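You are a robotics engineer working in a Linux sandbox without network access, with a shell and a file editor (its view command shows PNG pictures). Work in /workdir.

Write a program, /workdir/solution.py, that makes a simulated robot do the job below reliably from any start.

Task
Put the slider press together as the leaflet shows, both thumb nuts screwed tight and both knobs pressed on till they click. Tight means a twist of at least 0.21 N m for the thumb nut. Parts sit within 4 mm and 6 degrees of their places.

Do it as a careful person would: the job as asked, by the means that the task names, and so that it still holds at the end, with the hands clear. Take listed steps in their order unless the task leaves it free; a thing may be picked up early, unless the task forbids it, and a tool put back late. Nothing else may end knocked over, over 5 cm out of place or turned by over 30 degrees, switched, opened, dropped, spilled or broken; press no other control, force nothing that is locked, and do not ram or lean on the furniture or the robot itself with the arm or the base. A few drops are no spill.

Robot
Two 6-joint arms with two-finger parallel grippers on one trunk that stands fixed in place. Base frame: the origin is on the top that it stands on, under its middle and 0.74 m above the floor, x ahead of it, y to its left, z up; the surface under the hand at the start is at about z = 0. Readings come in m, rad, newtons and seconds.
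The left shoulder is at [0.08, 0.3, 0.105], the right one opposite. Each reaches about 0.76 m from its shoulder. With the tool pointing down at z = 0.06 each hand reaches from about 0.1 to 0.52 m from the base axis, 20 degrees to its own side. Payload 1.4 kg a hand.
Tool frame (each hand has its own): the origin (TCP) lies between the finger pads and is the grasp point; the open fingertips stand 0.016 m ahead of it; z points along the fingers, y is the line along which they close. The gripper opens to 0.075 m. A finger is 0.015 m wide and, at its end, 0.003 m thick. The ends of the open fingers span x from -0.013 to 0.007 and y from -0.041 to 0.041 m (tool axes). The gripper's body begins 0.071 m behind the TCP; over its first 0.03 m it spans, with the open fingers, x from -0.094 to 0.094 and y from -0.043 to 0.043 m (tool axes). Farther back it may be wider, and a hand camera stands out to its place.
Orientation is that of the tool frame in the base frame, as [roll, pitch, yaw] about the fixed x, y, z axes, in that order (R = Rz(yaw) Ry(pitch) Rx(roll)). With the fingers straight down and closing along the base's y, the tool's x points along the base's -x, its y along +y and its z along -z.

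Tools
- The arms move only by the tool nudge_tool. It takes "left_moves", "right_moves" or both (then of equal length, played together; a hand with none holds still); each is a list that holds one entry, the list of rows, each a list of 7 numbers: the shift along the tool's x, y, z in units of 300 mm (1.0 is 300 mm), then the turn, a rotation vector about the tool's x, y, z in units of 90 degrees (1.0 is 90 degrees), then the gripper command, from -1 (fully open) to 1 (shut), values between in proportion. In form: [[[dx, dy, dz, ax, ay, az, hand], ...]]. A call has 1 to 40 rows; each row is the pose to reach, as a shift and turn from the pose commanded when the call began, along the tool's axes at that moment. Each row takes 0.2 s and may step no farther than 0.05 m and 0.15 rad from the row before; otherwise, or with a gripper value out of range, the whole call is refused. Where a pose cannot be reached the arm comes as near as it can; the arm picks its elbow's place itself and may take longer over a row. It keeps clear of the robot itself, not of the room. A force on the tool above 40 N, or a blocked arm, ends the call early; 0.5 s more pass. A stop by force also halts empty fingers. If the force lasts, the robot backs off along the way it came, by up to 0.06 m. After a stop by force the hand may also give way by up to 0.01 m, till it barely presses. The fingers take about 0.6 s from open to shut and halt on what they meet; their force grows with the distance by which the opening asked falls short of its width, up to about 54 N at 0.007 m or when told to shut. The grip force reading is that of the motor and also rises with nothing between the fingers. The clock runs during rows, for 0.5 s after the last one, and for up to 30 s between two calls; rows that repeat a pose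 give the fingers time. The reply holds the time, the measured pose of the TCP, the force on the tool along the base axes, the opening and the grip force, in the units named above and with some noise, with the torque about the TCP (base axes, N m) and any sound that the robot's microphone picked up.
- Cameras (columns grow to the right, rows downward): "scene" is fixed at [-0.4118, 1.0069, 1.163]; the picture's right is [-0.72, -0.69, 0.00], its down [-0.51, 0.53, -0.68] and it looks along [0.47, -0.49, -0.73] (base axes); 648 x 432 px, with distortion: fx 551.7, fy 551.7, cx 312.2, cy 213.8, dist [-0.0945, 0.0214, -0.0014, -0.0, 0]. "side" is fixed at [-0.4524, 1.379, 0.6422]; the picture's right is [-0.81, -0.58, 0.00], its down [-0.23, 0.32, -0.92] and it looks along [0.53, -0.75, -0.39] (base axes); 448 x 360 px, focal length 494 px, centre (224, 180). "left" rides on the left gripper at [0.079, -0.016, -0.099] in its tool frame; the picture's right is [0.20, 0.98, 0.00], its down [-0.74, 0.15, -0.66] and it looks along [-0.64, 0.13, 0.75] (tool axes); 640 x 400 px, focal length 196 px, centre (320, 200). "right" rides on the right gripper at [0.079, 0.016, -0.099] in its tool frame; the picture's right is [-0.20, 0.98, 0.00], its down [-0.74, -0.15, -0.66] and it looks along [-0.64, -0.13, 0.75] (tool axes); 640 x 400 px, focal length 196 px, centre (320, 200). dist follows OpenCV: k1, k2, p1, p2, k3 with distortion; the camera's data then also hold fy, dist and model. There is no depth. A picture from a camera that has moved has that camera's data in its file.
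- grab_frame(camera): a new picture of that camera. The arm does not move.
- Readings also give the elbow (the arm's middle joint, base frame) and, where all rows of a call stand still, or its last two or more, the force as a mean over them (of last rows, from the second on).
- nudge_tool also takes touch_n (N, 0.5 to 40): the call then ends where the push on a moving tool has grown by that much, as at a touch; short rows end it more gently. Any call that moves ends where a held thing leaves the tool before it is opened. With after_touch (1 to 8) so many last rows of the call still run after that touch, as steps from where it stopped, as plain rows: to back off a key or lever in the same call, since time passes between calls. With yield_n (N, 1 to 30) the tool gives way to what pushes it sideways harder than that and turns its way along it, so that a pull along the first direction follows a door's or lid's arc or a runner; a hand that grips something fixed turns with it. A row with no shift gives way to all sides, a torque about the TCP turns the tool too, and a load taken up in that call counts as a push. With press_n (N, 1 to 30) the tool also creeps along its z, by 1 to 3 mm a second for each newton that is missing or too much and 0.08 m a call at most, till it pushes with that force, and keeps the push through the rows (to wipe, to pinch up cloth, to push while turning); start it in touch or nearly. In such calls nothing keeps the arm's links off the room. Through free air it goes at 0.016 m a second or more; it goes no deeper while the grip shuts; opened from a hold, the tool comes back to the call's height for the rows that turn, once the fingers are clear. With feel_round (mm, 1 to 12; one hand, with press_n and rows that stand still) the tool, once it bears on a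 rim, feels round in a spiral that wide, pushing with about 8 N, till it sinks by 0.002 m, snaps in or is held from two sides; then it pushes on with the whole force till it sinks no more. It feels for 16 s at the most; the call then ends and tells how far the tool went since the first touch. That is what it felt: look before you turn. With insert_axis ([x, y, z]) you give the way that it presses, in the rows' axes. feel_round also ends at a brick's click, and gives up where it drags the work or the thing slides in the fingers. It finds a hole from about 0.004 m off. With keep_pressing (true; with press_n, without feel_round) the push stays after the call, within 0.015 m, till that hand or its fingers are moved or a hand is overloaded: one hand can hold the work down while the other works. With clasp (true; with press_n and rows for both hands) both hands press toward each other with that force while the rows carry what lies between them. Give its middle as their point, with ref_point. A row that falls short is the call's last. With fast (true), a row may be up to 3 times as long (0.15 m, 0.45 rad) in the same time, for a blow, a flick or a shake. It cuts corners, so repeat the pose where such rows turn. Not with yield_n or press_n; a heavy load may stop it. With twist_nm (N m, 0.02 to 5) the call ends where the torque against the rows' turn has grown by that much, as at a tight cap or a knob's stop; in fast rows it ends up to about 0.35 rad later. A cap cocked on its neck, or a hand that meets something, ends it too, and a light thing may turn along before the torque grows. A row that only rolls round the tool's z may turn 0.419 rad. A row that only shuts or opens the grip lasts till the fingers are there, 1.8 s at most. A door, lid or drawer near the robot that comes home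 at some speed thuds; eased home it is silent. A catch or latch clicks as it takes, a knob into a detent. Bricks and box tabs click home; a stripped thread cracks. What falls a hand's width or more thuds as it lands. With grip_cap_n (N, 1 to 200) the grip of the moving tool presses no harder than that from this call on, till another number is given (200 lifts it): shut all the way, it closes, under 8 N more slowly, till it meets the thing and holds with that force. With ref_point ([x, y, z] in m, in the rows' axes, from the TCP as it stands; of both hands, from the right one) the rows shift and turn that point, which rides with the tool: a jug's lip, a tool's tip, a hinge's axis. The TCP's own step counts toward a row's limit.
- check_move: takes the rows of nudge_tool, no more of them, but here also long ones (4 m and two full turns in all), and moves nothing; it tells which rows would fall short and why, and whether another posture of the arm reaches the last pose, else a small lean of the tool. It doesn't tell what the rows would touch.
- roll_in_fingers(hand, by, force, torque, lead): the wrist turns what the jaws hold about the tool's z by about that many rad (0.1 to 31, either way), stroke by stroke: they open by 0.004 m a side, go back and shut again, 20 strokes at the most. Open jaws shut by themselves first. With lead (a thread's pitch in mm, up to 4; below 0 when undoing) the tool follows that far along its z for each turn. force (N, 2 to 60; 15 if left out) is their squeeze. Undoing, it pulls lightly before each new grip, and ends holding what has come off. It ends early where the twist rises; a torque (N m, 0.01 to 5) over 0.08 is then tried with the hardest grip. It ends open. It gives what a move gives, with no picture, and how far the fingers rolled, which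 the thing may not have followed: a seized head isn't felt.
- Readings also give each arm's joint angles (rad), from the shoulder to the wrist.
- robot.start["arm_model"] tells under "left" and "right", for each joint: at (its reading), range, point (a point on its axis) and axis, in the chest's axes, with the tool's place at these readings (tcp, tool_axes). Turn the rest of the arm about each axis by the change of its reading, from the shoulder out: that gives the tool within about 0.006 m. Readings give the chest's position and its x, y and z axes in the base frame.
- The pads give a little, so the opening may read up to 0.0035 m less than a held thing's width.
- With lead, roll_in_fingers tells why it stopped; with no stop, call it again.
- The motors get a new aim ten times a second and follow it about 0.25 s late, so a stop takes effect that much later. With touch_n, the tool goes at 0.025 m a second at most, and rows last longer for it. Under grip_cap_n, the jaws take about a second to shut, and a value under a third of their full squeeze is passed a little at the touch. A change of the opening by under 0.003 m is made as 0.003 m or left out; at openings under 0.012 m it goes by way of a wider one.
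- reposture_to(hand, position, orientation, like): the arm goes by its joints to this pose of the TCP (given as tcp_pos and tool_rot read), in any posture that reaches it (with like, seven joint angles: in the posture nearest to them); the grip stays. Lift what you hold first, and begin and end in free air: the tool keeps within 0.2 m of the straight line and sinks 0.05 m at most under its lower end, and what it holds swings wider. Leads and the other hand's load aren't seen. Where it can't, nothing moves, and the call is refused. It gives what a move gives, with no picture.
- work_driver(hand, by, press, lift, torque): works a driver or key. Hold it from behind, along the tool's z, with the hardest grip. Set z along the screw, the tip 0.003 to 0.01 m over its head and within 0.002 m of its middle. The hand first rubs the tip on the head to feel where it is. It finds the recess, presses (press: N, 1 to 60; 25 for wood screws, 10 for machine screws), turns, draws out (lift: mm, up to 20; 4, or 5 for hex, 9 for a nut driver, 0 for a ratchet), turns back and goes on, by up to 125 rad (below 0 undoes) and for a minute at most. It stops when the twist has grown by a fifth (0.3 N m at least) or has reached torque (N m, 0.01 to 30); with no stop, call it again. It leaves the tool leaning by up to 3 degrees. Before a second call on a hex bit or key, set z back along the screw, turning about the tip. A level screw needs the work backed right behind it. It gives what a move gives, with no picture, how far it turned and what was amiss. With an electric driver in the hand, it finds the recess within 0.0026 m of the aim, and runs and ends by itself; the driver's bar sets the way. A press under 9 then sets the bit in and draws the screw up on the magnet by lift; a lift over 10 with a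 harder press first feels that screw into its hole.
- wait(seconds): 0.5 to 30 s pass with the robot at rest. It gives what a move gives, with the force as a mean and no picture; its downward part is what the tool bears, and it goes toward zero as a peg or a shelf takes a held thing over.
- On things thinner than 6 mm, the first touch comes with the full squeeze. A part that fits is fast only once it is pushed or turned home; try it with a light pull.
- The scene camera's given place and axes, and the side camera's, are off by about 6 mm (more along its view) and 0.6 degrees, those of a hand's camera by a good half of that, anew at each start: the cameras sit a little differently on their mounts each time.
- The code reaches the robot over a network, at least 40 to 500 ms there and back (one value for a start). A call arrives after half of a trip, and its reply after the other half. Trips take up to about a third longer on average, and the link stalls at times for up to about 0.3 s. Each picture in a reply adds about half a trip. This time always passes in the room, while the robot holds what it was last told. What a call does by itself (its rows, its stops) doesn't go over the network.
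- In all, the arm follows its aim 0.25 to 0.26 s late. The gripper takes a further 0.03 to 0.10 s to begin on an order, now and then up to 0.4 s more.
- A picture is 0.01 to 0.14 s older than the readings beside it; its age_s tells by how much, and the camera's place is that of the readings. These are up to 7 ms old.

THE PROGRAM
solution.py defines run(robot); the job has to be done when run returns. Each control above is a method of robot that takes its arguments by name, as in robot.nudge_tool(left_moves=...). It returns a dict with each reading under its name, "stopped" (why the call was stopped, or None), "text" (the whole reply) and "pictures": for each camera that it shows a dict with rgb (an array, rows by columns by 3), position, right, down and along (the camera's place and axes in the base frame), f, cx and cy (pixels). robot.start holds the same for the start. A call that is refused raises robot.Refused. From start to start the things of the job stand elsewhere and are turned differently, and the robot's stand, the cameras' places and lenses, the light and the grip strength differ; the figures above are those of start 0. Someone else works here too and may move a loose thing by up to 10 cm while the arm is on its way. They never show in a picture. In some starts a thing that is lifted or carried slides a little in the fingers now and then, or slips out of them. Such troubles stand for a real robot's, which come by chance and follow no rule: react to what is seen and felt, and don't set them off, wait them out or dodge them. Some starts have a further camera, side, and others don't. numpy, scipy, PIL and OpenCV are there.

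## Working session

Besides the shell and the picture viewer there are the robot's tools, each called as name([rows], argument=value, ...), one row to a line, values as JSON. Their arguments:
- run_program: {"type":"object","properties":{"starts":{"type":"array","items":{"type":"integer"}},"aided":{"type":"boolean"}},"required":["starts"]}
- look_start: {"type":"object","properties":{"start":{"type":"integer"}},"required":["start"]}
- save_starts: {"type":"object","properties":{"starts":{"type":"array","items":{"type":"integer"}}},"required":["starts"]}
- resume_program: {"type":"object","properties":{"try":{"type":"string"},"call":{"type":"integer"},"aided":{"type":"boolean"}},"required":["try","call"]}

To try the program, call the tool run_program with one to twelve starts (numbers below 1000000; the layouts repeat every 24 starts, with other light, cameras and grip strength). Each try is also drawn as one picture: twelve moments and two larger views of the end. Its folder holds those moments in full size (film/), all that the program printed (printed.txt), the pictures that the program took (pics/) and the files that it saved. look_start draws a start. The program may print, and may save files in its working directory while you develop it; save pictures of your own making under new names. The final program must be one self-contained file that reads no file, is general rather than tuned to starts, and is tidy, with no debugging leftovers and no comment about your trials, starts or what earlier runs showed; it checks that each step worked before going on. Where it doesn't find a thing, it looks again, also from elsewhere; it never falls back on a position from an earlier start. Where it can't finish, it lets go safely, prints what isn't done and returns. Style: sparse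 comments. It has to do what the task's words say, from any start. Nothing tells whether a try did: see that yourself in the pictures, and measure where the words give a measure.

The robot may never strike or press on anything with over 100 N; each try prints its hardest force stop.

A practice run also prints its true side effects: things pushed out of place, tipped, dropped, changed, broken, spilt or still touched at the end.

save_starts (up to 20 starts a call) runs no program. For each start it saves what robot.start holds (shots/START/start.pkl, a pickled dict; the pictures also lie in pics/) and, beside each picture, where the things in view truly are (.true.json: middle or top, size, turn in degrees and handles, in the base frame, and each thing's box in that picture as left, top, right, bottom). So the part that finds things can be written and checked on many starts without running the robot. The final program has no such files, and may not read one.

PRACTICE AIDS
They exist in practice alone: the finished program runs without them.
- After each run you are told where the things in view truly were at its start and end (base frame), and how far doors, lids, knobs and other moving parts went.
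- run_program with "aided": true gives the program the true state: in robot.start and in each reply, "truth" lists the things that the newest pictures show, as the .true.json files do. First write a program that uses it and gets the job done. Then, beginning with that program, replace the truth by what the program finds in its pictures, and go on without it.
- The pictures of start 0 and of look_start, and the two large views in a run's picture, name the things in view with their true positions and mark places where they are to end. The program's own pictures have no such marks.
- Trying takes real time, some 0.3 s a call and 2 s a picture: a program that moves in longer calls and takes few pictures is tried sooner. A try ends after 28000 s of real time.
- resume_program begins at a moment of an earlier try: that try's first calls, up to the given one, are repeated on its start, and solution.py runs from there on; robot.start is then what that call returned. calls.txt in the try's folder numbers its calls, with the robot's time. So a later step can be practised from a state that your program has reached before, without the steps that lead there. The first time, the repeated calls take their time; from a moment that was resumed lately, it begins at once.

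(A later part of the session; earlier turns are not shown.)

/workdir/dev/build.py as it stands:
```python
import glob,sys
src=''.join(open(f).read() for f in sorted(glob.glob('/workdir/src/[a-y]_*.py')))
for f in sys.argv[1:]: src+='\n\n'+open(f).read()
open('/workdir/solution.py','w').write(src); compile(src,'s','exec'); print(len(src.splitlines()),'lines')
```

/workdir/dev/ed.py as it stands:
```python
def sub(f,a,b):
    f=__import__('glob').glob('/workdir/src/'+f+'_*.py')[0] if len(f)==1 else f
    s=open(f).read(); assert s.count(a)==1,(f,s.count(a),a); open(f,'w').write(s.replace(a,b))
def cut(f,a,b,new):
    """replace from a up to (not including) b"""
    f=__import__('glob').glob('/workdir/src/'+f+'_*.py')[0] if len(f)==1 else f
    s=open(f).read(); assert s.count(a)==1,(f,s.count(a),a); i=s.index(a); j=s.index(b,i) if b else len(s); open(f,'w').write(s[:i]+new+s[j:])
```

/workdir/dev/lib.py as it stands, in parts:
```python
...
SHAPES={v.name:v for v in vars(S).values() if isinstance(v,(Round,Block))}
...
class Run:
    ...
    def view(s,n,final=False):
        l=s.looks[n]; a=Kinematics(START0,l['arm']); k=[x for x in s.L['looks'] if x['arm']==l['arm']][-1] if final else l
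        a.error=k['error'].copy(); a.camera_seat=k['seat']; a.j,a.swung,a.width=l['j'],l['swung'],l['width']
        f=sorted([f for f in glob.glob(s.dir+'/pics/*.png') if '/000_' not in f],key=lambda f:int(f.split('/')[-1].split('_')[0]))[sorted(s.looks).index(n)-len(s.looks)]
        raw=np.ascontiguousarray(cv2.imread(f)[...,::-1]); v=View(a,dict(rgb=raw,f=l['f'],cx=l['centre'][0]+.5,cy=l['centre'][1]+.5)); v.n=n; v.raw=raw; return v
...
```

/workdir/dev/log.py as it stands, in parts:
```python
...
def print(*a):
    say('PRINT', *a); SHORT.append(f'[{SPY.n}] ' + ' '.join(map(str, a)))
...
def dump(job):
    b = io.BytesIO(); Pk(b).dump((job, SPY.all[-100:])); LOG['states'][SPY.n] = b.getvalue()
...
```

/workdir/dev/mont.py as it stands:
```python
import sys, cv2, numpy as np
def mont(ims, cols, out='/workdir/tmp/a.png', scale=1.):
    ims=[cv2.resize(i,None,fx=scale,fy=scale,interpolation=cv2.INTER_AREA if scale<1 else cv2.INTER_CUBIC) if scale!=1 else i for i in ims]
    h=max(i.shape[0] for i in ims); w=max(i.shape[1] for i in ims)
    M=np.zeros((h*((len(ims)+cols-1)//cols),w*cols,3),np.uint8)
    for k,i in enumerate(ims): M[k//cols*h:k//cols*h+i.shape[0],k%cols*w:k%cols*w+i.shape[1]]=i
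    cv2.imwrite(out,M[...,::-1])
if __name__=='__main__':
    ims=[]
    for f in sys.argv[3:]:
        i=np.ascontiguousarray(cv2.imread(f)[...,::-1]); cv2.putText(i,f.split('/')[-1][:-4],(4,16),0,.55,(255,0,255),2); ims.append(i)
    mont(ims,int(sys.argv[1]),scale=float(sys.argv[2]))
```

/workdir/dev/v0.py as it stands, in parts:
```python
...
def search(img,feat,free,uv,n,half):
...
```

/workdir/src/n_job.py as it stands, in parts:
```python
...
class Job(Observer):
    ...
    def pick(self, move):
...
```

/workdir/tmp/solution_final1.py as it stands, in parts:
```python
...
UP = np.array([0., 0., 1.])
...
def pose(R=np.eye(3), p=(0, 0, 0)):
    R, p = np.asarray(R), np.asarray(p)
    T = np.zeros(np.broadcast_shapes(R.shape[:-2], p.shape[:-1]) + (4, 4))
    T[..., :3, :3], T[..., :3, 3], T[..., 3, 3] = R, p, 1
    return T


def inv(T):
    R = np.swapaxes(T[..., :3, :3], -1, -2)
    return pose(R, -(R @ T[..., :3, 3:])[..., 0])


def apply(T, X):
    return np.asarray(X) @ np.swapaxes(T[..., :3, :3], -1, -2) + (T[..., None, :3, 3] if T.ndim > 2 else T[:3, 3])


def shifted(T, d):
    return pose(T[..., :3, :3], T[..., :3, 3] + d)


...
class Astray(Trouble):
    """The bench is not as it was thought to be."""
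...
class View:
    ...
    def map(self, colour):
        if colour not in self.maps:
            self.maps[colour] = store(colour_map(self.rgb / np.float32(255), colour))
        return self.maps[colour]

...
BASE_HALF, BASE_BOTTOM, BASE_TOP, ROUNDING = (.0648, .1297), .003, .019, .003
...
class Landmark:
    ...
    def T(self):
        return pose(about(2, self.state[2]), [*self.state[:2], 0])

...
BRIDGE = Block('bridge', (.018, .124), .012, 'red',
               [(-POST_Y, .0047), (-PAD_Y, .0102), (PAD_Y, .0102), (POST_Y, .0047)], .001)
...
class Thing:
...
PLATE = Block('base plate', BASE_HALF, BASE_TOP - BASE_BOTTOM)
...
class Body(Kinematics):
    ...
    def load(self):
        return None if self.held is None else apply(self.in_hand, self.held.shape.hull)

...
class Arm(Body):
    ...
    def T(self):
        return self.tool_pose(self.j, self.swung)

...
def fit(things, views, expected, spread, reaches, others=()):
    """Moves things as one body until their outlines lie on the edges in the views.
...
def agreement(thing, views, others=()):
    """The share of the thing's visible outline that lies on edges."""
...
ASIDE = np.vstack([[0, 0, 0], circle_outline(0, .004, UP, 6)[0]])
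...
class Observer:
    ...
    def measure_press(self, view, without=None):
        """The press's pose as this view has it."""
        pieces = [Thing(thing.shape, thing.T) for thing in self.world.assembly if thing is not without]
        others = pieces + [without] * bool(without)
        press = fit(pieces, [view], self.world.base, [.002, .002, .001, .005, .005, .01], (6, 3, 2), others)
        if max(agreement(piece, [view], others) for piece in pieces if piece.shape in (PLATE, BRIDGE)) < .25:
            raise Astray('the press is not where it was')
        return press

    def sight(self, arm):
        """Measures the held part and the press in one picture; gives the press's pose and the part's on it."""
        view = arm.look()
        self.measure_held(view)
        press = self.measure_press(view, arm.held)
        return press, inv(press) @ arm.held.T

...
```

```bash
cd /workdir/dev && cat > t_press.py <<'E'
from lib import *
import re
from multiprocessing import Pool
SP=[.002,.002,.001,.005,.005,.01]
def one(name):
    R=Run(name); out=[]
    for f in R.L['fits']:
        if len(f['n'])!=1 or f['things'][0][0]!='base plate': continue
        n=f['n'][0]; v=R.view(n); v.C=f['C'][0]
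        base=shifted(f['things'][0][1],-BASE_BOTTOM*UP)
        held=[Thing(SHAPES[a],T) for a,T,h in R.looks[n]['things'] if h]
        def score(pcs): return np.mean([agreement(p,[v],pcs+held) for p in pcs if p.shape in (PLATE,BRIDGE)])
        old=[Thing(SHAPES[a],T) for a,_,T in f['things']]; s0=score(old); P0=shifted(old[0].T,-BASE_BOTTOM*UP)
        if s0>.7: continue
        res=[]
        for shift,reach in [(s,(6,3,2)) for s in ASIDE[1:]]+[(ASIDE[0],(14,9,6,3,2))]:
            pcs=[Thing(SHAPES[a],shifted(T,shift)) for a,T,_ in f['things']]
            P=fit(pcs,[v],shifted(base,shift),SP,reach,pcs+held); res.append((score(pcs),1e3*(P[:3,3]-P0[:3,3])))
        out.append((name,n,s0,max(res[:-1],key=lambda r:r[0]),res[-1]))
    return out
if __name__=='__main__':
    names=[os.path.basename(d) for p in sys.argv[1:] for d in sorted(glob.glob(f'/workdir/runs/{p}*'))]
    t=time.time(); O=[o for r in Pool(4).map(one,names) for o in r]; pickle.dump(O,open('/workdir/tmp/press.pkl','wb')); print(len(O),time.time()-t)
    np.set_printoptions(precision=1)
    for name,n,s0,m,w in O:
        if max(m[0],w[0])>s0+.1 or s0<.5: print(name[2:3],name[-3:],n,'%.2f | multi %.2f'%(s0,m[0]),m[1],'| wide %.2f'%w[0],w[1])
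E
nproc; timeout 560 python3 t_press.py 036_ 032_start176 032_start187 032_start175 032_start173
```

```text
2
238 67.74279260635376
6 172 155 0.49 | multi 0.77 [-1.2  1.3 -0. ] | wide 0.67 [-1.4 -1.   0.7]
6 172 159 0.56 | multi 0.88 [-1.1  0.3  0.7] | wide 0.79 [-1.2 -0.6  0.8]
6 172 177 0.46 | multi 0.96 [-0.9  0.3 -0.3] | wide 0.93 [-0.9  0.7 -0.1]
6 172 181 0.30 | multi 0.92 [-4.7  0.7 -0.2] | wide 0.93 [-4.7  0.7 -0.2]
6 172 184 0.28 | multi 0.94 [-5.   0.9 -0.2] | wide 0.95 [-5.   0.9 -0.2]
6 172 189 0.30 | multi 0.92 [-4.9  0.7 -0.2] | wide 0.93 [-4.9  0.7 -0.2]
6 172 191 0.21 | multi 0.92 [-6.1  1.   0.2] | wide 0.92 [-6.   1.   0.3]
6 172 285 0.53 | multi 0.76 [-1.8 -2.  -1. ] | wide 0.46 [-2.5  0.9  0.6]
6 172 296 0.49 | multi 0.71 [-2.8 -0.6  0.4] | wide 0.60 [-2.7 -0.   0.9]
6 172 323 0.68 | multi 0.82 [0.  1.5 0.5] | wide 0.68 [-0.   0.  -0.1]
6 172 325 0.58 | multi 0.85 [-0.5  0.5  0.2] | wide 0.65 [-0.6 -0.4  0.4]
6 172 383 0.60 | multi 0.72 [ 0.5  0.4 -0.4] | wide 0.58 [-0.  0.  0.]
6 172 388 0.57 | multi 0.71 [ 0.6  0.9 -0.6] | wide 0.57 [-0.2  0.   0.1]
6 172 392 0.58 | multi 0.77 [-1.3  0.   0.3] | wide 0.77 [-1.3  0.   0.3]
6 172 903 0.49 | multi 0.52 [ 0.3  0.3 -0.6] | wide 0.48 [ 0.1 -0.  -0. ]
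6 172 934 0.54 | multi 0.68 [ 1.1  0.5 -0.6] | wide 0.54 [-0.1  0.   0. ]
6 192 117 0.64 | multi 0.78 [ 0.6 -2.9 -1.3] | wide 0.52 [0.  0.6 0.2]
6 192 119 0.61 | multi 0.79 [ 0.5 -2.9 -1.3] | wide 0.43 [-0.   0.6  0.5]
6 192 150 0.70 | multi 0.89 [ 0.1  0.4 -0.6] | wide 0.68 [-0. -0. -0.]
6 192 152 0.69 | multi 0.88 [ 0.1  0.4 -0.6] | wide 0.69 [-0.  0.  0.]
6 192 154 0.64 | multi 0.87 [ 0.1  0.5 -0.7] | wide 0.64 [0. 0. 0.]
6 192 205 0.56 | multi 0.73 [ 0.8 -0.2 -0.6] | wide 0.56 [-0. -0.  0.]
6 192 210 0.50 | multi 0.82 [ 1.3 -0.6 -1.1] | wide 0.49 [0. 0. 0.]
6 192 212 0.56 | multi 0.82 [ 1.7 -0.5 -1.1] | wide 0.55 [-0.  0.  0.]
6 192 214 0.54 | multi 0.79 [ 1.8 -0.9 -1.2] | wide 0.54 [-0.1 -0.   0. ]
6 192 218 0.56 | multi 0.72 [ 0.8 -0.3 -0.6] | wide 0.56 [ 0. -0. -0.]
6 192 233 0.65 | multi 0.80 [ 0.3 -0.4 -0.6] | wide 0.64 [-0.  0. -0.]
6 192 238 0.56 | multi 0.73 [ 0.8  0.7 -1.1] | wide 0.58 [ 0.1 -0.  -0. ]
6 192 241 0.60 | multi 0.77 [ 0.5 -0.5 -0.8] | wide 0.60 [-0.  0.  0.]
6 192 243 0.59 | multi 0.75 [ 0.8  0.4 -0.4] | wide 0.59 [ 0. -0. -0.]
6 192 709 0.69 | multi 0.82 [-0.5  0.1  0.1] | wide 0.68 [ 0.1 -0.  -0. ]
6 192 715 0.65 | multi 0.77 [-0.6  0.1  0.1] | wide 0.65 [-0.1  0.   0. ]
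6 192 818 0.32 | multi 0.43 [ 0.9 -0.6 -0.2] | wide 0.30 [ 0.  0. -0.]
6 192 827 0.69 | multi 0.80 [ 0.6 -0.1 -0.3] | wide 0.68 [ 0.1  0.  -0. ]
6 192 831 0.41 | multi 0.49 [ 0.3 -0.2 -0.1] | wide 0.39 [ 0.   0.2 -0.2]
6 192 840 0.57 | multi 0.70 [ 0.5 -0.4 -0.3] | wide 0.61 [ 0.1 -0.  -0.1]
6 194 117 0.58 | multi 0.69 [ 1.3  0.6 -0.8] | wide 0.58 [-0.  0.  0.]
6 194 126 0.61 | multi 0.78 [ 0.4  3.6 -1.4] | wide 0.60 [-0. -0.  0.]
6 194 146 0.62 | multi 0.80 [ 0.1 -1.1  0. ] | wide 0.63 [0. 0. 0.]
6 194 149 0.51 | multi 0.69 [ 0.6 -2.8 -1.4] | wide 0.46 [0.  0.  0.1]
6 194 151 0.52 | multi 0.69 [ 0.5 -2.9 -1.3] | wide 0.51 [0.  0.  0.1]
6 194 155 0.61 | multi 0.79 [ 0.2 -2.7 -1.9] | wide 0.60 [-0.  0. -0.]
6 194 169 0.63 | multi 0.76 [ 0.5  0.5 -0.4] | wide 0.59 [-0.1 -0.   0.1]
6 194 221 0.63 | multi 0.82 [ 2.5  0.9 -0.3] | wide 0.77 [ 1.7  0.  -0.2]
6 194 226 0.57 | multi 0.84 [ 2.   0.3 -0.3] | wide 0.75 [ 1.4  0.2 -0.1]
6 194 228 0.66 | multi 0.77 [ 1.7 -0.1 -0. ] | wide 0.52 [ 0.1 -0.1  0.2]
6 194 230 0.52 | multi 0.71 [-1.7  2.9  0.2] | wide 0.85 [1.  0.1 0.4]
6 194 297 0.63 | multi 0.79 [ 1.2  0.1 -0.1] | wide 0.76 [ 1.1  0.2 -0. ]
6 194 360 0.43 | multi 0.43 [ 0.5  0.4 -0.3] | wide 0.40 [ 0.  0. -0.]
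6 195 179 0.57 | multi 0.76 [ 0.9  0.7 -0.5] | wide 0.59 [ 0.1  0.  -0.1]
6 195 196 0.69 | multi 0.82 [ 0.  -1.   0.3] | wide 0.71 [-0.  -1.2  0.8]
6 195 219 0.61 | multi 0.89 [ 1.4  2.1 -2.8] | wide 0.61 [-0. -0.  0.]
6 195 223 0.58 | multi 0.78 [ 1.5  2.9 -2.7] | wide 0.56 [ 0. -0.  0.]
6 195 225 0.65 | multi 0.87 [ 1.6  2.3 -2.5] | wide 0.65 [-0.  0. -0.]
6 195 227 0.65 | multi 0.85 [ 2.   2.6 -2.8] | wide 0.67 [ 0.   0.  -0.1]
6 195 231 0.68 | multi 0.81 [ 1.5  2.3 -2.3] | wide 0.68 [-0.   0.   0.1]
6 195 247 0.63 | multi 0.83 [ 0.6  1.2 -0.7] | wide 0.62 [ 0. -0.  0.]
6 195 251 0.64 | multi 0.81 [-0.1  0.3 -0.3] | wide 0.67 [ 0.   0.1 -0.1]
6 195 256 0.65 | multi 0.89 [-0.4  0.8 -0.3] | wide 0.65 [0. 0. 0.]
6 195 258 0.58 | multi 0.80 [-0.   0.3 -0.3] | wide 0.57 [-0. -0.  0.]
6 195 260 0.67 | multi 0.85 [-0.2  0.3 -0.2] | wide 0.66 [ 0.  0. -0.]
6 196 250 0.68 | multi 0.79 [ 0.4 -0.3 -0.8] | wide 0.66 [-0.  0.  0.]
6 196 254 0.63 | multi 0.90 [ 1.1  0.5 -1. ] | wide 0.64 [ 0.  0. -0.]
6 196 259 0.62 | multi 0.77 [ 1.2 -0.5 -0.8] | wide 0.62 [-0.1  0.   0.2]
6 196 261 0.64 | multi 0.91 [ 1.4  0.4 -1.1] | wide 0.63 [-0.1  0.   0.1]
6 196 267 0.64 | multi 0.77 [ 1.2 -0.7 -1.6] | wide 0.63 [-0.  -0.   0.1]
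6 196 571 0.66 | multi 0.78 [ 1.3  0.9 -1.1] | wide 0.67 [-0.  0.  0.]
6 196 778 0.42 | multi 0.45 [ 0.7  0.3 -0.6] | wide 0.42 [ 0. -0.  0.]
6 196 790 0.69 | multi 0.84 [ 0.4 -0.2 -0.1] | wide 0.71 [-0.  0.  0.]
6 208 218 0.66 | multi 0.82 [ 0.2  0.1 -0.4] | wide 0.64 [-0.1 -0.  -0. ]
6 208 227 0.60 | multi 0.86 [-1.   0.8 -0. ] | wide 0.57 [0.  1.1 0.5]
6 208 247 0.69 | multi 0.81 [ 0.3 -0.  -0.3] | wide 0.72 [ 0.1  0.  -0.1]
6 208 278 0.69 | multi 0.83 [ 0.1  0.4 -0.8] | wide 0.66 [-0.2 -0.1  0.4]
6 208 291 0.65 | multi 0.80 [ 1.2  2.4 -2.8] | wide 0.63 [-0.1 -0.1  0.1]
6 208 313 0.59 | multi 0.73 [ 0.5  2.1 -1.4] | wide 0.60 [-0.   0.1 -0.1]
6 208 315 0.55 | multi 0.75 [ 0.4 -0.1 -0.3] | wide 0.49 [-0.2 -0.   0.1]
6 208 319 0.62 | multi 0.76 [ 0.8  3.  -2.1] | wide 0.60 [-0. -0.  0.]
6 208 950 0.62 | multi 0.77 [-1.1 -0.2 -0. ] | wide 0.66 [ 0.4 -0.  -0.1]
6 208 1057 0.61 | multi 0.79 [ 1.7  2.8 -2.7] | wide 0.60 [-0.1 -0.1  0.1]
6 215 108 0.62 | multi 0.83 [ 0.3  0.2 -0.4] | wide 0.62 [ 0. -0.  0.]
6 215 113 0.53 | multi 0.75 [ 0.7 -3.4 -1.5] | wide 0.49 [-0.   0.   0.1]
6 215 119 0.59 | multi 0.78 [ 0.2  0.3 -0.3] | wide 0.57 [-0.1 -0.   0. ]
6 215 163 0.60 | multi 0.88 [ 0.3  0.3 -1. ] | wide 0.60 [ 0. -0. -0.]
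6 215 168 0.68 | multi 0.81 [ 0.1  0.5 -0.6] | wide 0.67 [ 0. -0.  0.]
6 215 170 0.70 | multi 0.89 [ 1.6 -0.9 -0.2] | wide 0.70 [ 0.  -0.1  0.1]
6 215 172 0.65 | multi 0.84 [ 1.7 -1.1 -0.3] | wide 0.61 [-0.1  0.1 -0. ]
6 215 176 0.63 | multi 0.82 [ 0.2  0.4 -0.8] | wide 0.62 [-0.  -0.1  0.1]
6 215 191 0.58 | multi 0.74 [ 0.9 -0.3 -0.9] | wide 0.56 [0.  0.  0.1]
6 215 194 0.61 | multi 0.77 [ 1.4 -0.5 -1.4] | wide 0.61 [ 0.  0. -0.]
6 215 202 0.57 | multi 0.71 [ 1.  -0.2 -0.9] | wide 0.58 [ 0. -0. -0.]
6 220 208 0.70 | multi 0.81 [-0.2  0.   0.2] | wide 0.68 [-0.  0.  0.]
6 220 488 0.68 | multi 0.85 [ 1.1  0.  -0.2] | wide 0.68 [-0. -0.  0.]
6 220 494 0.69 | multi 0.80 [ 0.5 -0.  -0.2] | wide 0.68 [-0. -0.  0.]
6 220 678 0.65 | multi 0.78 [ 0.7 -0.4 -0.2] | wide 0.64 [-0.1  0.   0. ]
6 220 692 0.48 | multi 0.53 [ 0.4  0.  -0. ] | wide 0.47 [-0.  0.  0.]
6 220 707 0.68 | multi 0.82 [-0.2 -0.2  0.4] | wide 0.68 [ 0.  0. -0.]
2 176 104 0.66 | multi 0.83 [ 0.2  0.3 -0.3] | wide 0.64 [-0.   0.1  0.1]
2 176 107 0.64 | multi 0.79 [ 0.7 -3.1 -1.6] | wide 0.50 [0.  0.6 0.2]
2 176 109 0.61 | multi 0.79 [ 0.6 -2.9 -1.5] | wide 0.42 [0.  0.7 0.5]
2 176 113 0.67 | multi 0.80 [0.2 0.5 0. ] | wide 0.58 [-0.1  0.2  0.3]
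2 176 189 0.63 | multi 0.77 [0.  2.2 0.2] | wide 0.67 [-0.   1.4  0.9]
2 176 193 0.64 | multi 0.82 [ 0.1  0.5 -0.7] | wide 0.62 [ 0.  -0.   0.2]
2 176 210 0.46 | multi 0.73 [ 1.9  5.4 -2.8] | wide 0.45 [ 0.  -0.1  0.2]
2 176 216 0.48 | multi 0.70 [ 2.2  4.3 -2.5] | wide 0.48 [ 0.   0.1 -0. ]
2 176 220 0.45 | multi 0.70 [ 2.2  4.3 -2.6] | wide 0.46 [ 0.1  0.1 -0.1]
2 176 222 0.49 | multi 0.70 [ 2.6  4.9 -2.8] | wide 0.50 [ 0.1  0.2 -0.1]
2 176 224 0.52 | multi 0.66 [ 2.8  5.2 -2.8] | wide 0.50 [ 0.  0. -0.]
2 176 228 0.53 | multi 0.73 [ 2.2  4.7 -3. ] | wide 0.53 [-0.  -0.   0.1]
2 176 779 0.70 | multi 0.80 [ 1.   0.2 -0.3] | wide 0.72 [-0.1  0.   0. ]
2 187 230 0.62 | multi 0.87 [ 1.3  3.5 -1.7] | wide 0.70 [-0.   0.1  0.1]
2 187 235 0.46 | multi 0.78 [0.7 1.  0.3] | wide 0.74 [-0.  -0.1  1.2]
2 187 239 0.64 | multi 0.84 [ 0.3  3.6 -1.4] | wide 0.67 [-0.1 -0.   0.1]
2 187 717 0.70 | multi 0.80 [ 0.9  0.2 -0. ] | wide 0.70 [ 0. -0. -0.]
2 187 747 0.67 | multi 0.78 [ 0.4  0.1 -0.1] | wide 0.67 [-0. -0.  0.]
2 187 751 0.65 | multi 0.76 [ 0.5  0.1 -0.2] | wide 0.65 [ 0. -0.  0.]
2 187 760 0.63 | multi 0.73 [ 1.  -1.  -1.3] | wide 0.65 [-0.  0.  0.]
2 187 783 0.43 | multi 0.70 [ 0.2 -1.   0.6] | wide 0.42 [0. 0. 0.]
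2 187 789 0.48 | multi 0.81 [ 0.3 -0.1  0.2] | wide 0.78 [-0.1 -0.5  0.5]
2 187 791 0.40 | multi 0.83 [ 0.3 -0.4  0.6] | wide 0.82 [-0.4 -0.9  0.8]
2 187 795 0.41 | multi 0.66 [ 0.8 -0.2  0.2] | wide 0.41 [-0.  0.  0.]
2 175 160 0.42 | multi 0.85 [ 1.2 -3.7 -1.3] | wide 0.51 [ 0.2 -0.  -0. ]
2 175 278 0.49 | multi 0.49 [ 0.  -0.7 -0.3] | wide 0.49 [-0.  -0.2 -0.1]
2 173 86 0.68 | multi 0.80 [ 0.3  0.5 -0.4] | wide 0.68 [0. 0. 0.]
2 173 199 0.65 | multi 0.80 [-0.  -1.6  0.1] | wide 0.64 [0. 0. 0.]
2 173 209 0.69 | multi 0.82 [ 0.1  0.5 -0.9] | wide 0.68 [0.1 0.  0. ]
2 173 331 0.50 | multi 0.54 [ 0.2  0.1 -0.1] | wide 0.49 [-0.  0.  0.]
2 173 731 0.57 | multi 0.75 [ 0.7  0.1 -0.1] | wide 0.59 [ 0.1 -0.  -0. ]
2 173 741 0.58 | multi 0.73 [ 0.6  0.2 -0.2] | wide 0.58 [ 0. -0. -0.]
2 173 789 0.62 | multi 0.79 [ 1.5 -1.5 -1.7] | wide 0.59 [ 0. -0. -0.]
```

```bash
cd /workdir/dev && cat > t_press2.py <<'E'
from lib import *
import re
from multiprocessing import Pool
SP=[.002,.002,.001,.005,.005,.01]
def vec(s): return np.array([float(x) for x in s.split()])/1e3
def one(name):
    R=Run(name); out=[]; sights={}
    for l in open(R.dir+'/log.txt'):
        m=re.search(r'^ *(\d+) .*SIGHT \[(.*?)\] tilt .*true-est \[(.*?)\]',l)
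        if m: sights[int(m[1])]=vec(m[2]),vec(m[3])
    for f in R.L['fits']:
        n=f['n'][0] if len(f['n'])==1 else None
        if n not in sights or f['things'][0][0]!='base plate': continue
        v=R.view(n); v.C=f['C'][0]
        base=shifted(f['things'][0][1],-BASE_BOTTOM*UP)
        held=[Thing(SHAPES[a],T) for a,T,h in R.looks[n]['things'] if h]
        def score(pcs): return np.mean([agreement(p,[v],pcs+held) for p in pcs if p.shape in (PLATE,BRIDGE)])
        old=[Thing(SHAPES[a],T) for a,_,T in f['things']]; s0=score(old); P0=old[0].T@pose(p=-BASE_BOTTOM*UP)
        est,err=sights[n]; est=est+held[0].shape.height/2*UP; true=est+err; c=apply(P0,est)
        res=[(s0,err)]
        if s0<.8:
            for shift,reach,sp in [(s,(6,3,2),SP) for s in ASIDE[1:]]+[(ASIDE[0],(14,9,6,3,2),SP)]+[(ASIDE[0],(6,3,2),[.004,.004,.002,.008,.008,.012])]:
                pcs=[Thing(SHAPES[a],shifted(T,shift)) for a,T,_ in f['things']]
                P=fit(pcs,[v],shifted(base,shift),sp,reach,pcs+held); res.append((score(pcs),true-apply(inv(P),c)))
        out.append((name,n,held[0].shape.name,res))
    return out
if __name__=='__main__':
    names=[os.path.basename(d) for p in sys.argv[1:] for d in sorted(glob.glob(f'/workdir/runs/{p}*'))]
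    O=[o for r in Pool(2).map(one,names) for o in r]; pickle.dump(O,open('/workdir/tmp/press2.pkl','wb'))
E
timeout 570 python3 t_press2.py 036_ && python3 - <<'E'
import pickle,numpy as np
O=pickle.load(open('/workdir/tmp/press2.pkl','rb')); print(len(O))
def stat(name,pick,lo,hi):
    E=np.array([pick(r)[1] for *_,r in O if lo<=r[0][0]<hi])*1e3; xy=np.hypot(E[:,0],E[:,1])
    print(f'{lo}-{hi} {name:12s} n={len(E)} xy mean {xy.mean():.2f} p90 {np.percentile(xy,90):.2f} max {xy.max():.1f} | z mean {E[:,2].mean():.2f} abs {abs(E[:,2]).mean():.2f} p90 {np.percentile(abs(E[:,2]),90):.2f}')
stat('now',lambda r:r[0],.8,2)
for lo,hi in ((0,.5),(.5,.6),(.6,.7),(.7,.8)):
    stat('now',lambda r:r[0],lo,hi)
    stat('multi',lambda r:max(r[:7],key=lambda x:x[0]),lo,hi)
    stat('multi+wide',lambda r:max(r[:8],key=lambda x:x[0]),lo,hi)
    stat('wide',lambda r:max([r[0],r[7]],key=lambda x:x[0]),lo,hi)
    stat('loose prior',lambda r:r[8],lo,hi)
E
```

```text
560
0.8-2 now          n=278 xy mean 0.90 p90 1.61 max 3.0 | z mean 0.19 abs 0.70 p90 1.53
0-0.5 now          n=10 xy mean 2.59 p90 5.12 max 5.3 | z mean 0.57 abs 0.97 p90 1.55
0-0.5 multi        n=10 xy mean 1.45 p90 2.43 max 3.2 | z mean 0.15 abs 1.04 p90 1.66
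0-0.5 multi+wide   n=10 xy mean 1.44 p90 2.43 max 3.2 | z mean 0.15 abs 1.04 p90 1.66
0-0.5 wide         n=10 xy mean 1.06 p90 1.48 max 2.6 | z mean 0.47 abs 0.86 p90 1.42
0-0.5 loose prior  n=10 xy mean 2.39 p90 4.87 max 4.9 | z mean 0.63 abs 1.10 p90 2.07
0.5-0.6 now          n=29 xy mean 1.44 p90 2.55 max 4.8 | z mean 0.08 abs 0.75 p90 1.44
0.5-0.6 multi        n=29 xy mean 2.02 p90 3.30 max 6.3 | z mean -0.52 abs 1.20 p90 2.20
0.5-0.6 multi+wide   n=29 xy mean 1.92 p90 3.30 max 3.5 | z mean -0.51 abs 1.21 p90 2.20
0.5-0.6 wide         n=29 xy mean 1.34 p90 2.16 max 3.6 | z mean 0.11 abs 0.78 p90 1.44
0.5-0.6 loose prior  n=29 xy mean 1.51 p90 2.78 max 4.8 | z mean 0.01 abs 0.76 p90 1.49
0.6-0.7 now          n=82 xy mean 1.26 p90 2.04 max 4.5 | z mean 0.66 abs 1.02 p90 2.30
0.6-0.7 multi        n=82 xy mean 1.57 p90 3.20 max 4.0 | z mean 0.16 abs 1.11 p90 2.39
0.6-0.7 multi+wide   n=82 xy mean 1.57 p90 3.20 max 4.0 | z mean 0.16 abs 1.11 p90 2.39
0.6-0.7 wide         n=82 xy mean 1.25 p90 2.07 max 4.5 | z mean 0.68 abs 1.02 p90 2.31
0.6-0.7 loose prior  n=82 xy mean 1.32 p90 2.15 max 4.6 | z mean 0.66 abs 1.04 p90 2.35
0.7-0.8 now          n=161 xy mean 1.14 p90 2.08 max 3.8 | z mean 0.54 abs 1.04 p90 2.40
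0.7-0.8 multi        n=161 xy mean 1.16 p90 2.26 max 4.2 | z mean 0.30 abs 1.06 p90 2.29
0.7-0.8 multi+wide   n=161 xy mean 1.16 p90 2.26 max 4.2 | z mean 0.30 abs 1.06 p90 2.29
0.7-0.8 wide         n=161 xy mean 1.12 p90 1.88 max 3.8 | z mean 0.54 abs 1.04 p90 2.48
0.7-0.8 loose prior  n=161 xy mean 1.16 p90 2.07 max 3.7 | z mean 0.54 abs 1.04 p90 2.44
```

```bash
cd /workdir/dev && cat > e.py <<'E'
from ed import *
cut('m', """        pieces = [Thing(thing.shape, thing.T) for thing in self.world.assembly if thing is not without]
""", "    def sight(", """        best, press = .25, None
        for reaches in ((6, 3, 2), (14, 9, 6, 3, 2)):
            pieces = [Thing(thing.shape, thing.T) for thing in self.world.assembly if thing is not without]
            others = pieces + [without] * bool(without)
            frame = fit(pieces, [view], self.world.base, [.002, .002, .001, .005, .005, .01], reaches, others)
            share = max(agreement(piece, [view], others) for piece in pieces if piece.shape in (PLATE, BRIDGE))
            if share > best:
                best, press = share, frame
            if best > .6:
                break
        if press is None:
            raise Astray('the press is not where it was')
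        return press

""")
E
python3 e.py; cd ..; awk '$1>=770 && $1<=905' runs/036_start208/log.txt | grep -v -E 'settle|held|part |press \[|!!' | cut -c1-175 | head -60
```

```text
 774  1648  1917  leave right thumb nut@[ 353.6 -155.2  132.3]t1 right thumb nut 
 775  1649  1919   grip 37 -> 37.1 0.0
 777  1651  1921   LOCATE [0.8, 0.63, 0.68, 0.69, 0.13, 0.25, 0.33, 0.16] [  -0.8 -106.5  115.7] tilt [-0.8 -0. ] true-est [ 0.9 -0.5 -1.2] t0
 777  1651  1921 === advance left bush
 777  1651  1959 move left bush@[477.5 132.4   7.8]t180 cost 9.4 steep 45 at [ 0.  0. 12.] open 0.043 -> [324.1 233.2  24.7] tilt [-16.8 -54.3] cpu 34
 777  1651  1959 close_on left bush@[477.5 132.4   7.8]t180 cost 9.4 steep 45 at [ 0.  0. 12.] open 0.043 -> [324.1 233.2  24.7] tilt [-16.8 -54.3]
 780  1689  1975  still bush True [0.68] [-0.4  0.5 -0.1 -0.   0.   0. ] true-est [ 1.5 -0.   0.3] t180
 782  1691  1977  still bush True [0.63] [-0.6  0.5 -1.5 -0.  -0.  -0. ] true-est [ 2.1 -0.5  1.8] t180
 788  1708  1984  grip 0 -> 26.8 54.7
 790  1709  1986 put_down left 
 795  1721  1996  grip 43 -> 42.8 0.1
 796  1723  1997  inspect bush@[320. 220.  22.]t90
 803  1737  2013   now bush@[244.1 486.    8. ]t180 0.96 true-est [-0.6  0.2 -0. ] t180
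 803  1737  2013   now bush@[329.8 230.3  21.4]t69 0.85 true-est [ 0.8 -0.7  0.7] t70
 803  1737  2013   missing ['knob']
 803  1737  2013 === advance left bush
 803  1737  2014 move right bush@[329.8 230.3  21.4]t69 cost 2.3 steep 39 at [ 0.  0. 19.] open 0.043 cpu 1
 803  1737  2014 close_on right bush@[329.8 230.3  21.4]t69 cost 2.3 steep 39 at [ 0.  0. 19.] open 0.043
 808  1761  2025  still bush True [0.74] [-1.4 -2.3  0.9  0.6 -0.2 -0.1] true-est [ 2.3  1.5 -0.1] t70
 810  1763  2026  still bush True [0.72] [-0.9 -0.2 -0.7  1.1 -0.3  0.2] true-est [3.1 1.8 0.8] t70
 817  1783  2036  grip 0 -> 26.1 55.5
 819  1784  2038 insert right left bush
 821  1790  2043  SIGHT [  0.8  47.  175.3] tilt [-1.3  0.2] true-est [-0.5 -0.  -2.3] t0 F [0.9, 3.2, 0.7]
 826  1807  2056  SIGHT [  1.9  40.9 147.6] tilt [ 1.1 -1. ] true-est [-1.1  0.3 -2.6] t1 F [3.0, 7.5, 2.2]
 829  1812  2061  SIGHT [ -0.5  42.1 146.7] tilt [0.4 0. ] true-est [-0.6 -0.1 -2.7] t1 F [0.0, -0.2, 0.9]
 831  1816  2067  SIGHT [  0.9  41.3 136.5] tilt [ 0.1 -0.3] true-est [-0.9 -0.3 -2.5] t1 F [3.7, 7.8, 2.2]
 833  1822  2082  SIGHT [ -0.   41.3 111.7] tilt [1. 0.] true-est [-0.2  0.7 -2.7] t2 F [1.8, 4.3, 0.8]
 834  1824  2083  leave right bush@[351.7  -6.1 124.4]t1 left bush
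 835  1825  2084   grip 35 -> 35.1 0.2
 837  1826  2085   LOCATE [0.92, 0.61, 0.65, 0.73, 0.79, 0.8, 0.77, 0.66, 0.55, 0.54, 0.47, 0.32, 0.3, 0.24, 0.28, 0.29, 0.32] [  0.2  41.4 110.8] tilt [ 0.3 -0.7] true-est [-
 837  1826  2085 === advance left bush
 837  1826  2085 press_home left bush
 837  1826  2085  close_on left bush@[352.4  -5.2 124.8]t0 cost 0.0 steep 23 at [ 0.  0. 22.] open 0.036
 841  1841  2092   still bush True [0.49] [-0. -0. -0.  0.  0.  0.] true-est [-0.2 -0.3 -7.8] t0
 843  1843  2094   still bush True [0.41, 0.35, 0.25, 0.51, 0.22, 0.34, 0.42] [-6.3  4.1 -0.3  0.  -0.   0. ] true-est [ 6.1 -4.6 -7.6] t0
 849  1860  2102   grip 0 -> 10.8 55.1
 850  1861  2103   grip 36 -> 35.8 0.1
 850  1861  2103 PRINT left bush: a bush was missed by the fingers
 850  1861  2103 recover Lost('a bush was missed by the fingers') left bush
 859  1885  2115  LOCATE [0.94, 0.82, 0.8, 0.8, 0.36, 0.49, 0.28, 0.34, 0.36, 0.29, 0.3, 0.3, 0.28, 0.29, 0.23, 0.27, 0.24] [ -0.2  41.8 103. ] tilt [-0.1 -0.5] true-est [ 0.2
 859  1885  2115  survey
```

```bash
cd /workdir; ls; ls src; python3 dev/build.py; wc solution.py; diff solution.py tmp/solution_final1.py
```

```text
dev
pics
runs
shots
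solution.py
src
start0
tmp
a_geom.py
b_arm.py
c_vision.py
d_calib.py
e_parts.py
f_world.py
g_motion.py
h_fit.py
i_find.py
j_plan.py
m_look.py
n_job.py
2201 lines
  2201  13390 104493 solution.py
1791,1801c1791,1794
<         best, press = .25, None
<         for reaches in ((6, 3, 2), (14, 9, 6, 3, 2)):
<             pieces = [Thing(thing.shape, thing.T) for thing in self.world.assembly if thing is not without]
<             others = pieces + [without] * bool(without)
<             frame = fit(pieces, [view], self.world.base, [.002, .002, .001, .005, .005, .01], reaches, others)
<             share = max(agreement(piece, [view], others) for piece in pieces if piece.shape in (PLATE, BRIDGE))
<             if share > best:
<                 best, press = share, frame
<             if best > .6:
<                 break
<         if press is None:
---
>         pieces = [Thing(thing.shape, thing.T) for thing in self.world.assembly if thing is not without]
>         others = pieces + [without] * bool(without)
>         press = fit(pieces, [view], self.world.base, [.002, .002, .001, .005, .005, .01], (6, 3, 2), others)
>         if max(agreement(piece, [view], others) for piece in pieces if piece.shape in (PLATE, BRIDGE)) < .25:
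```

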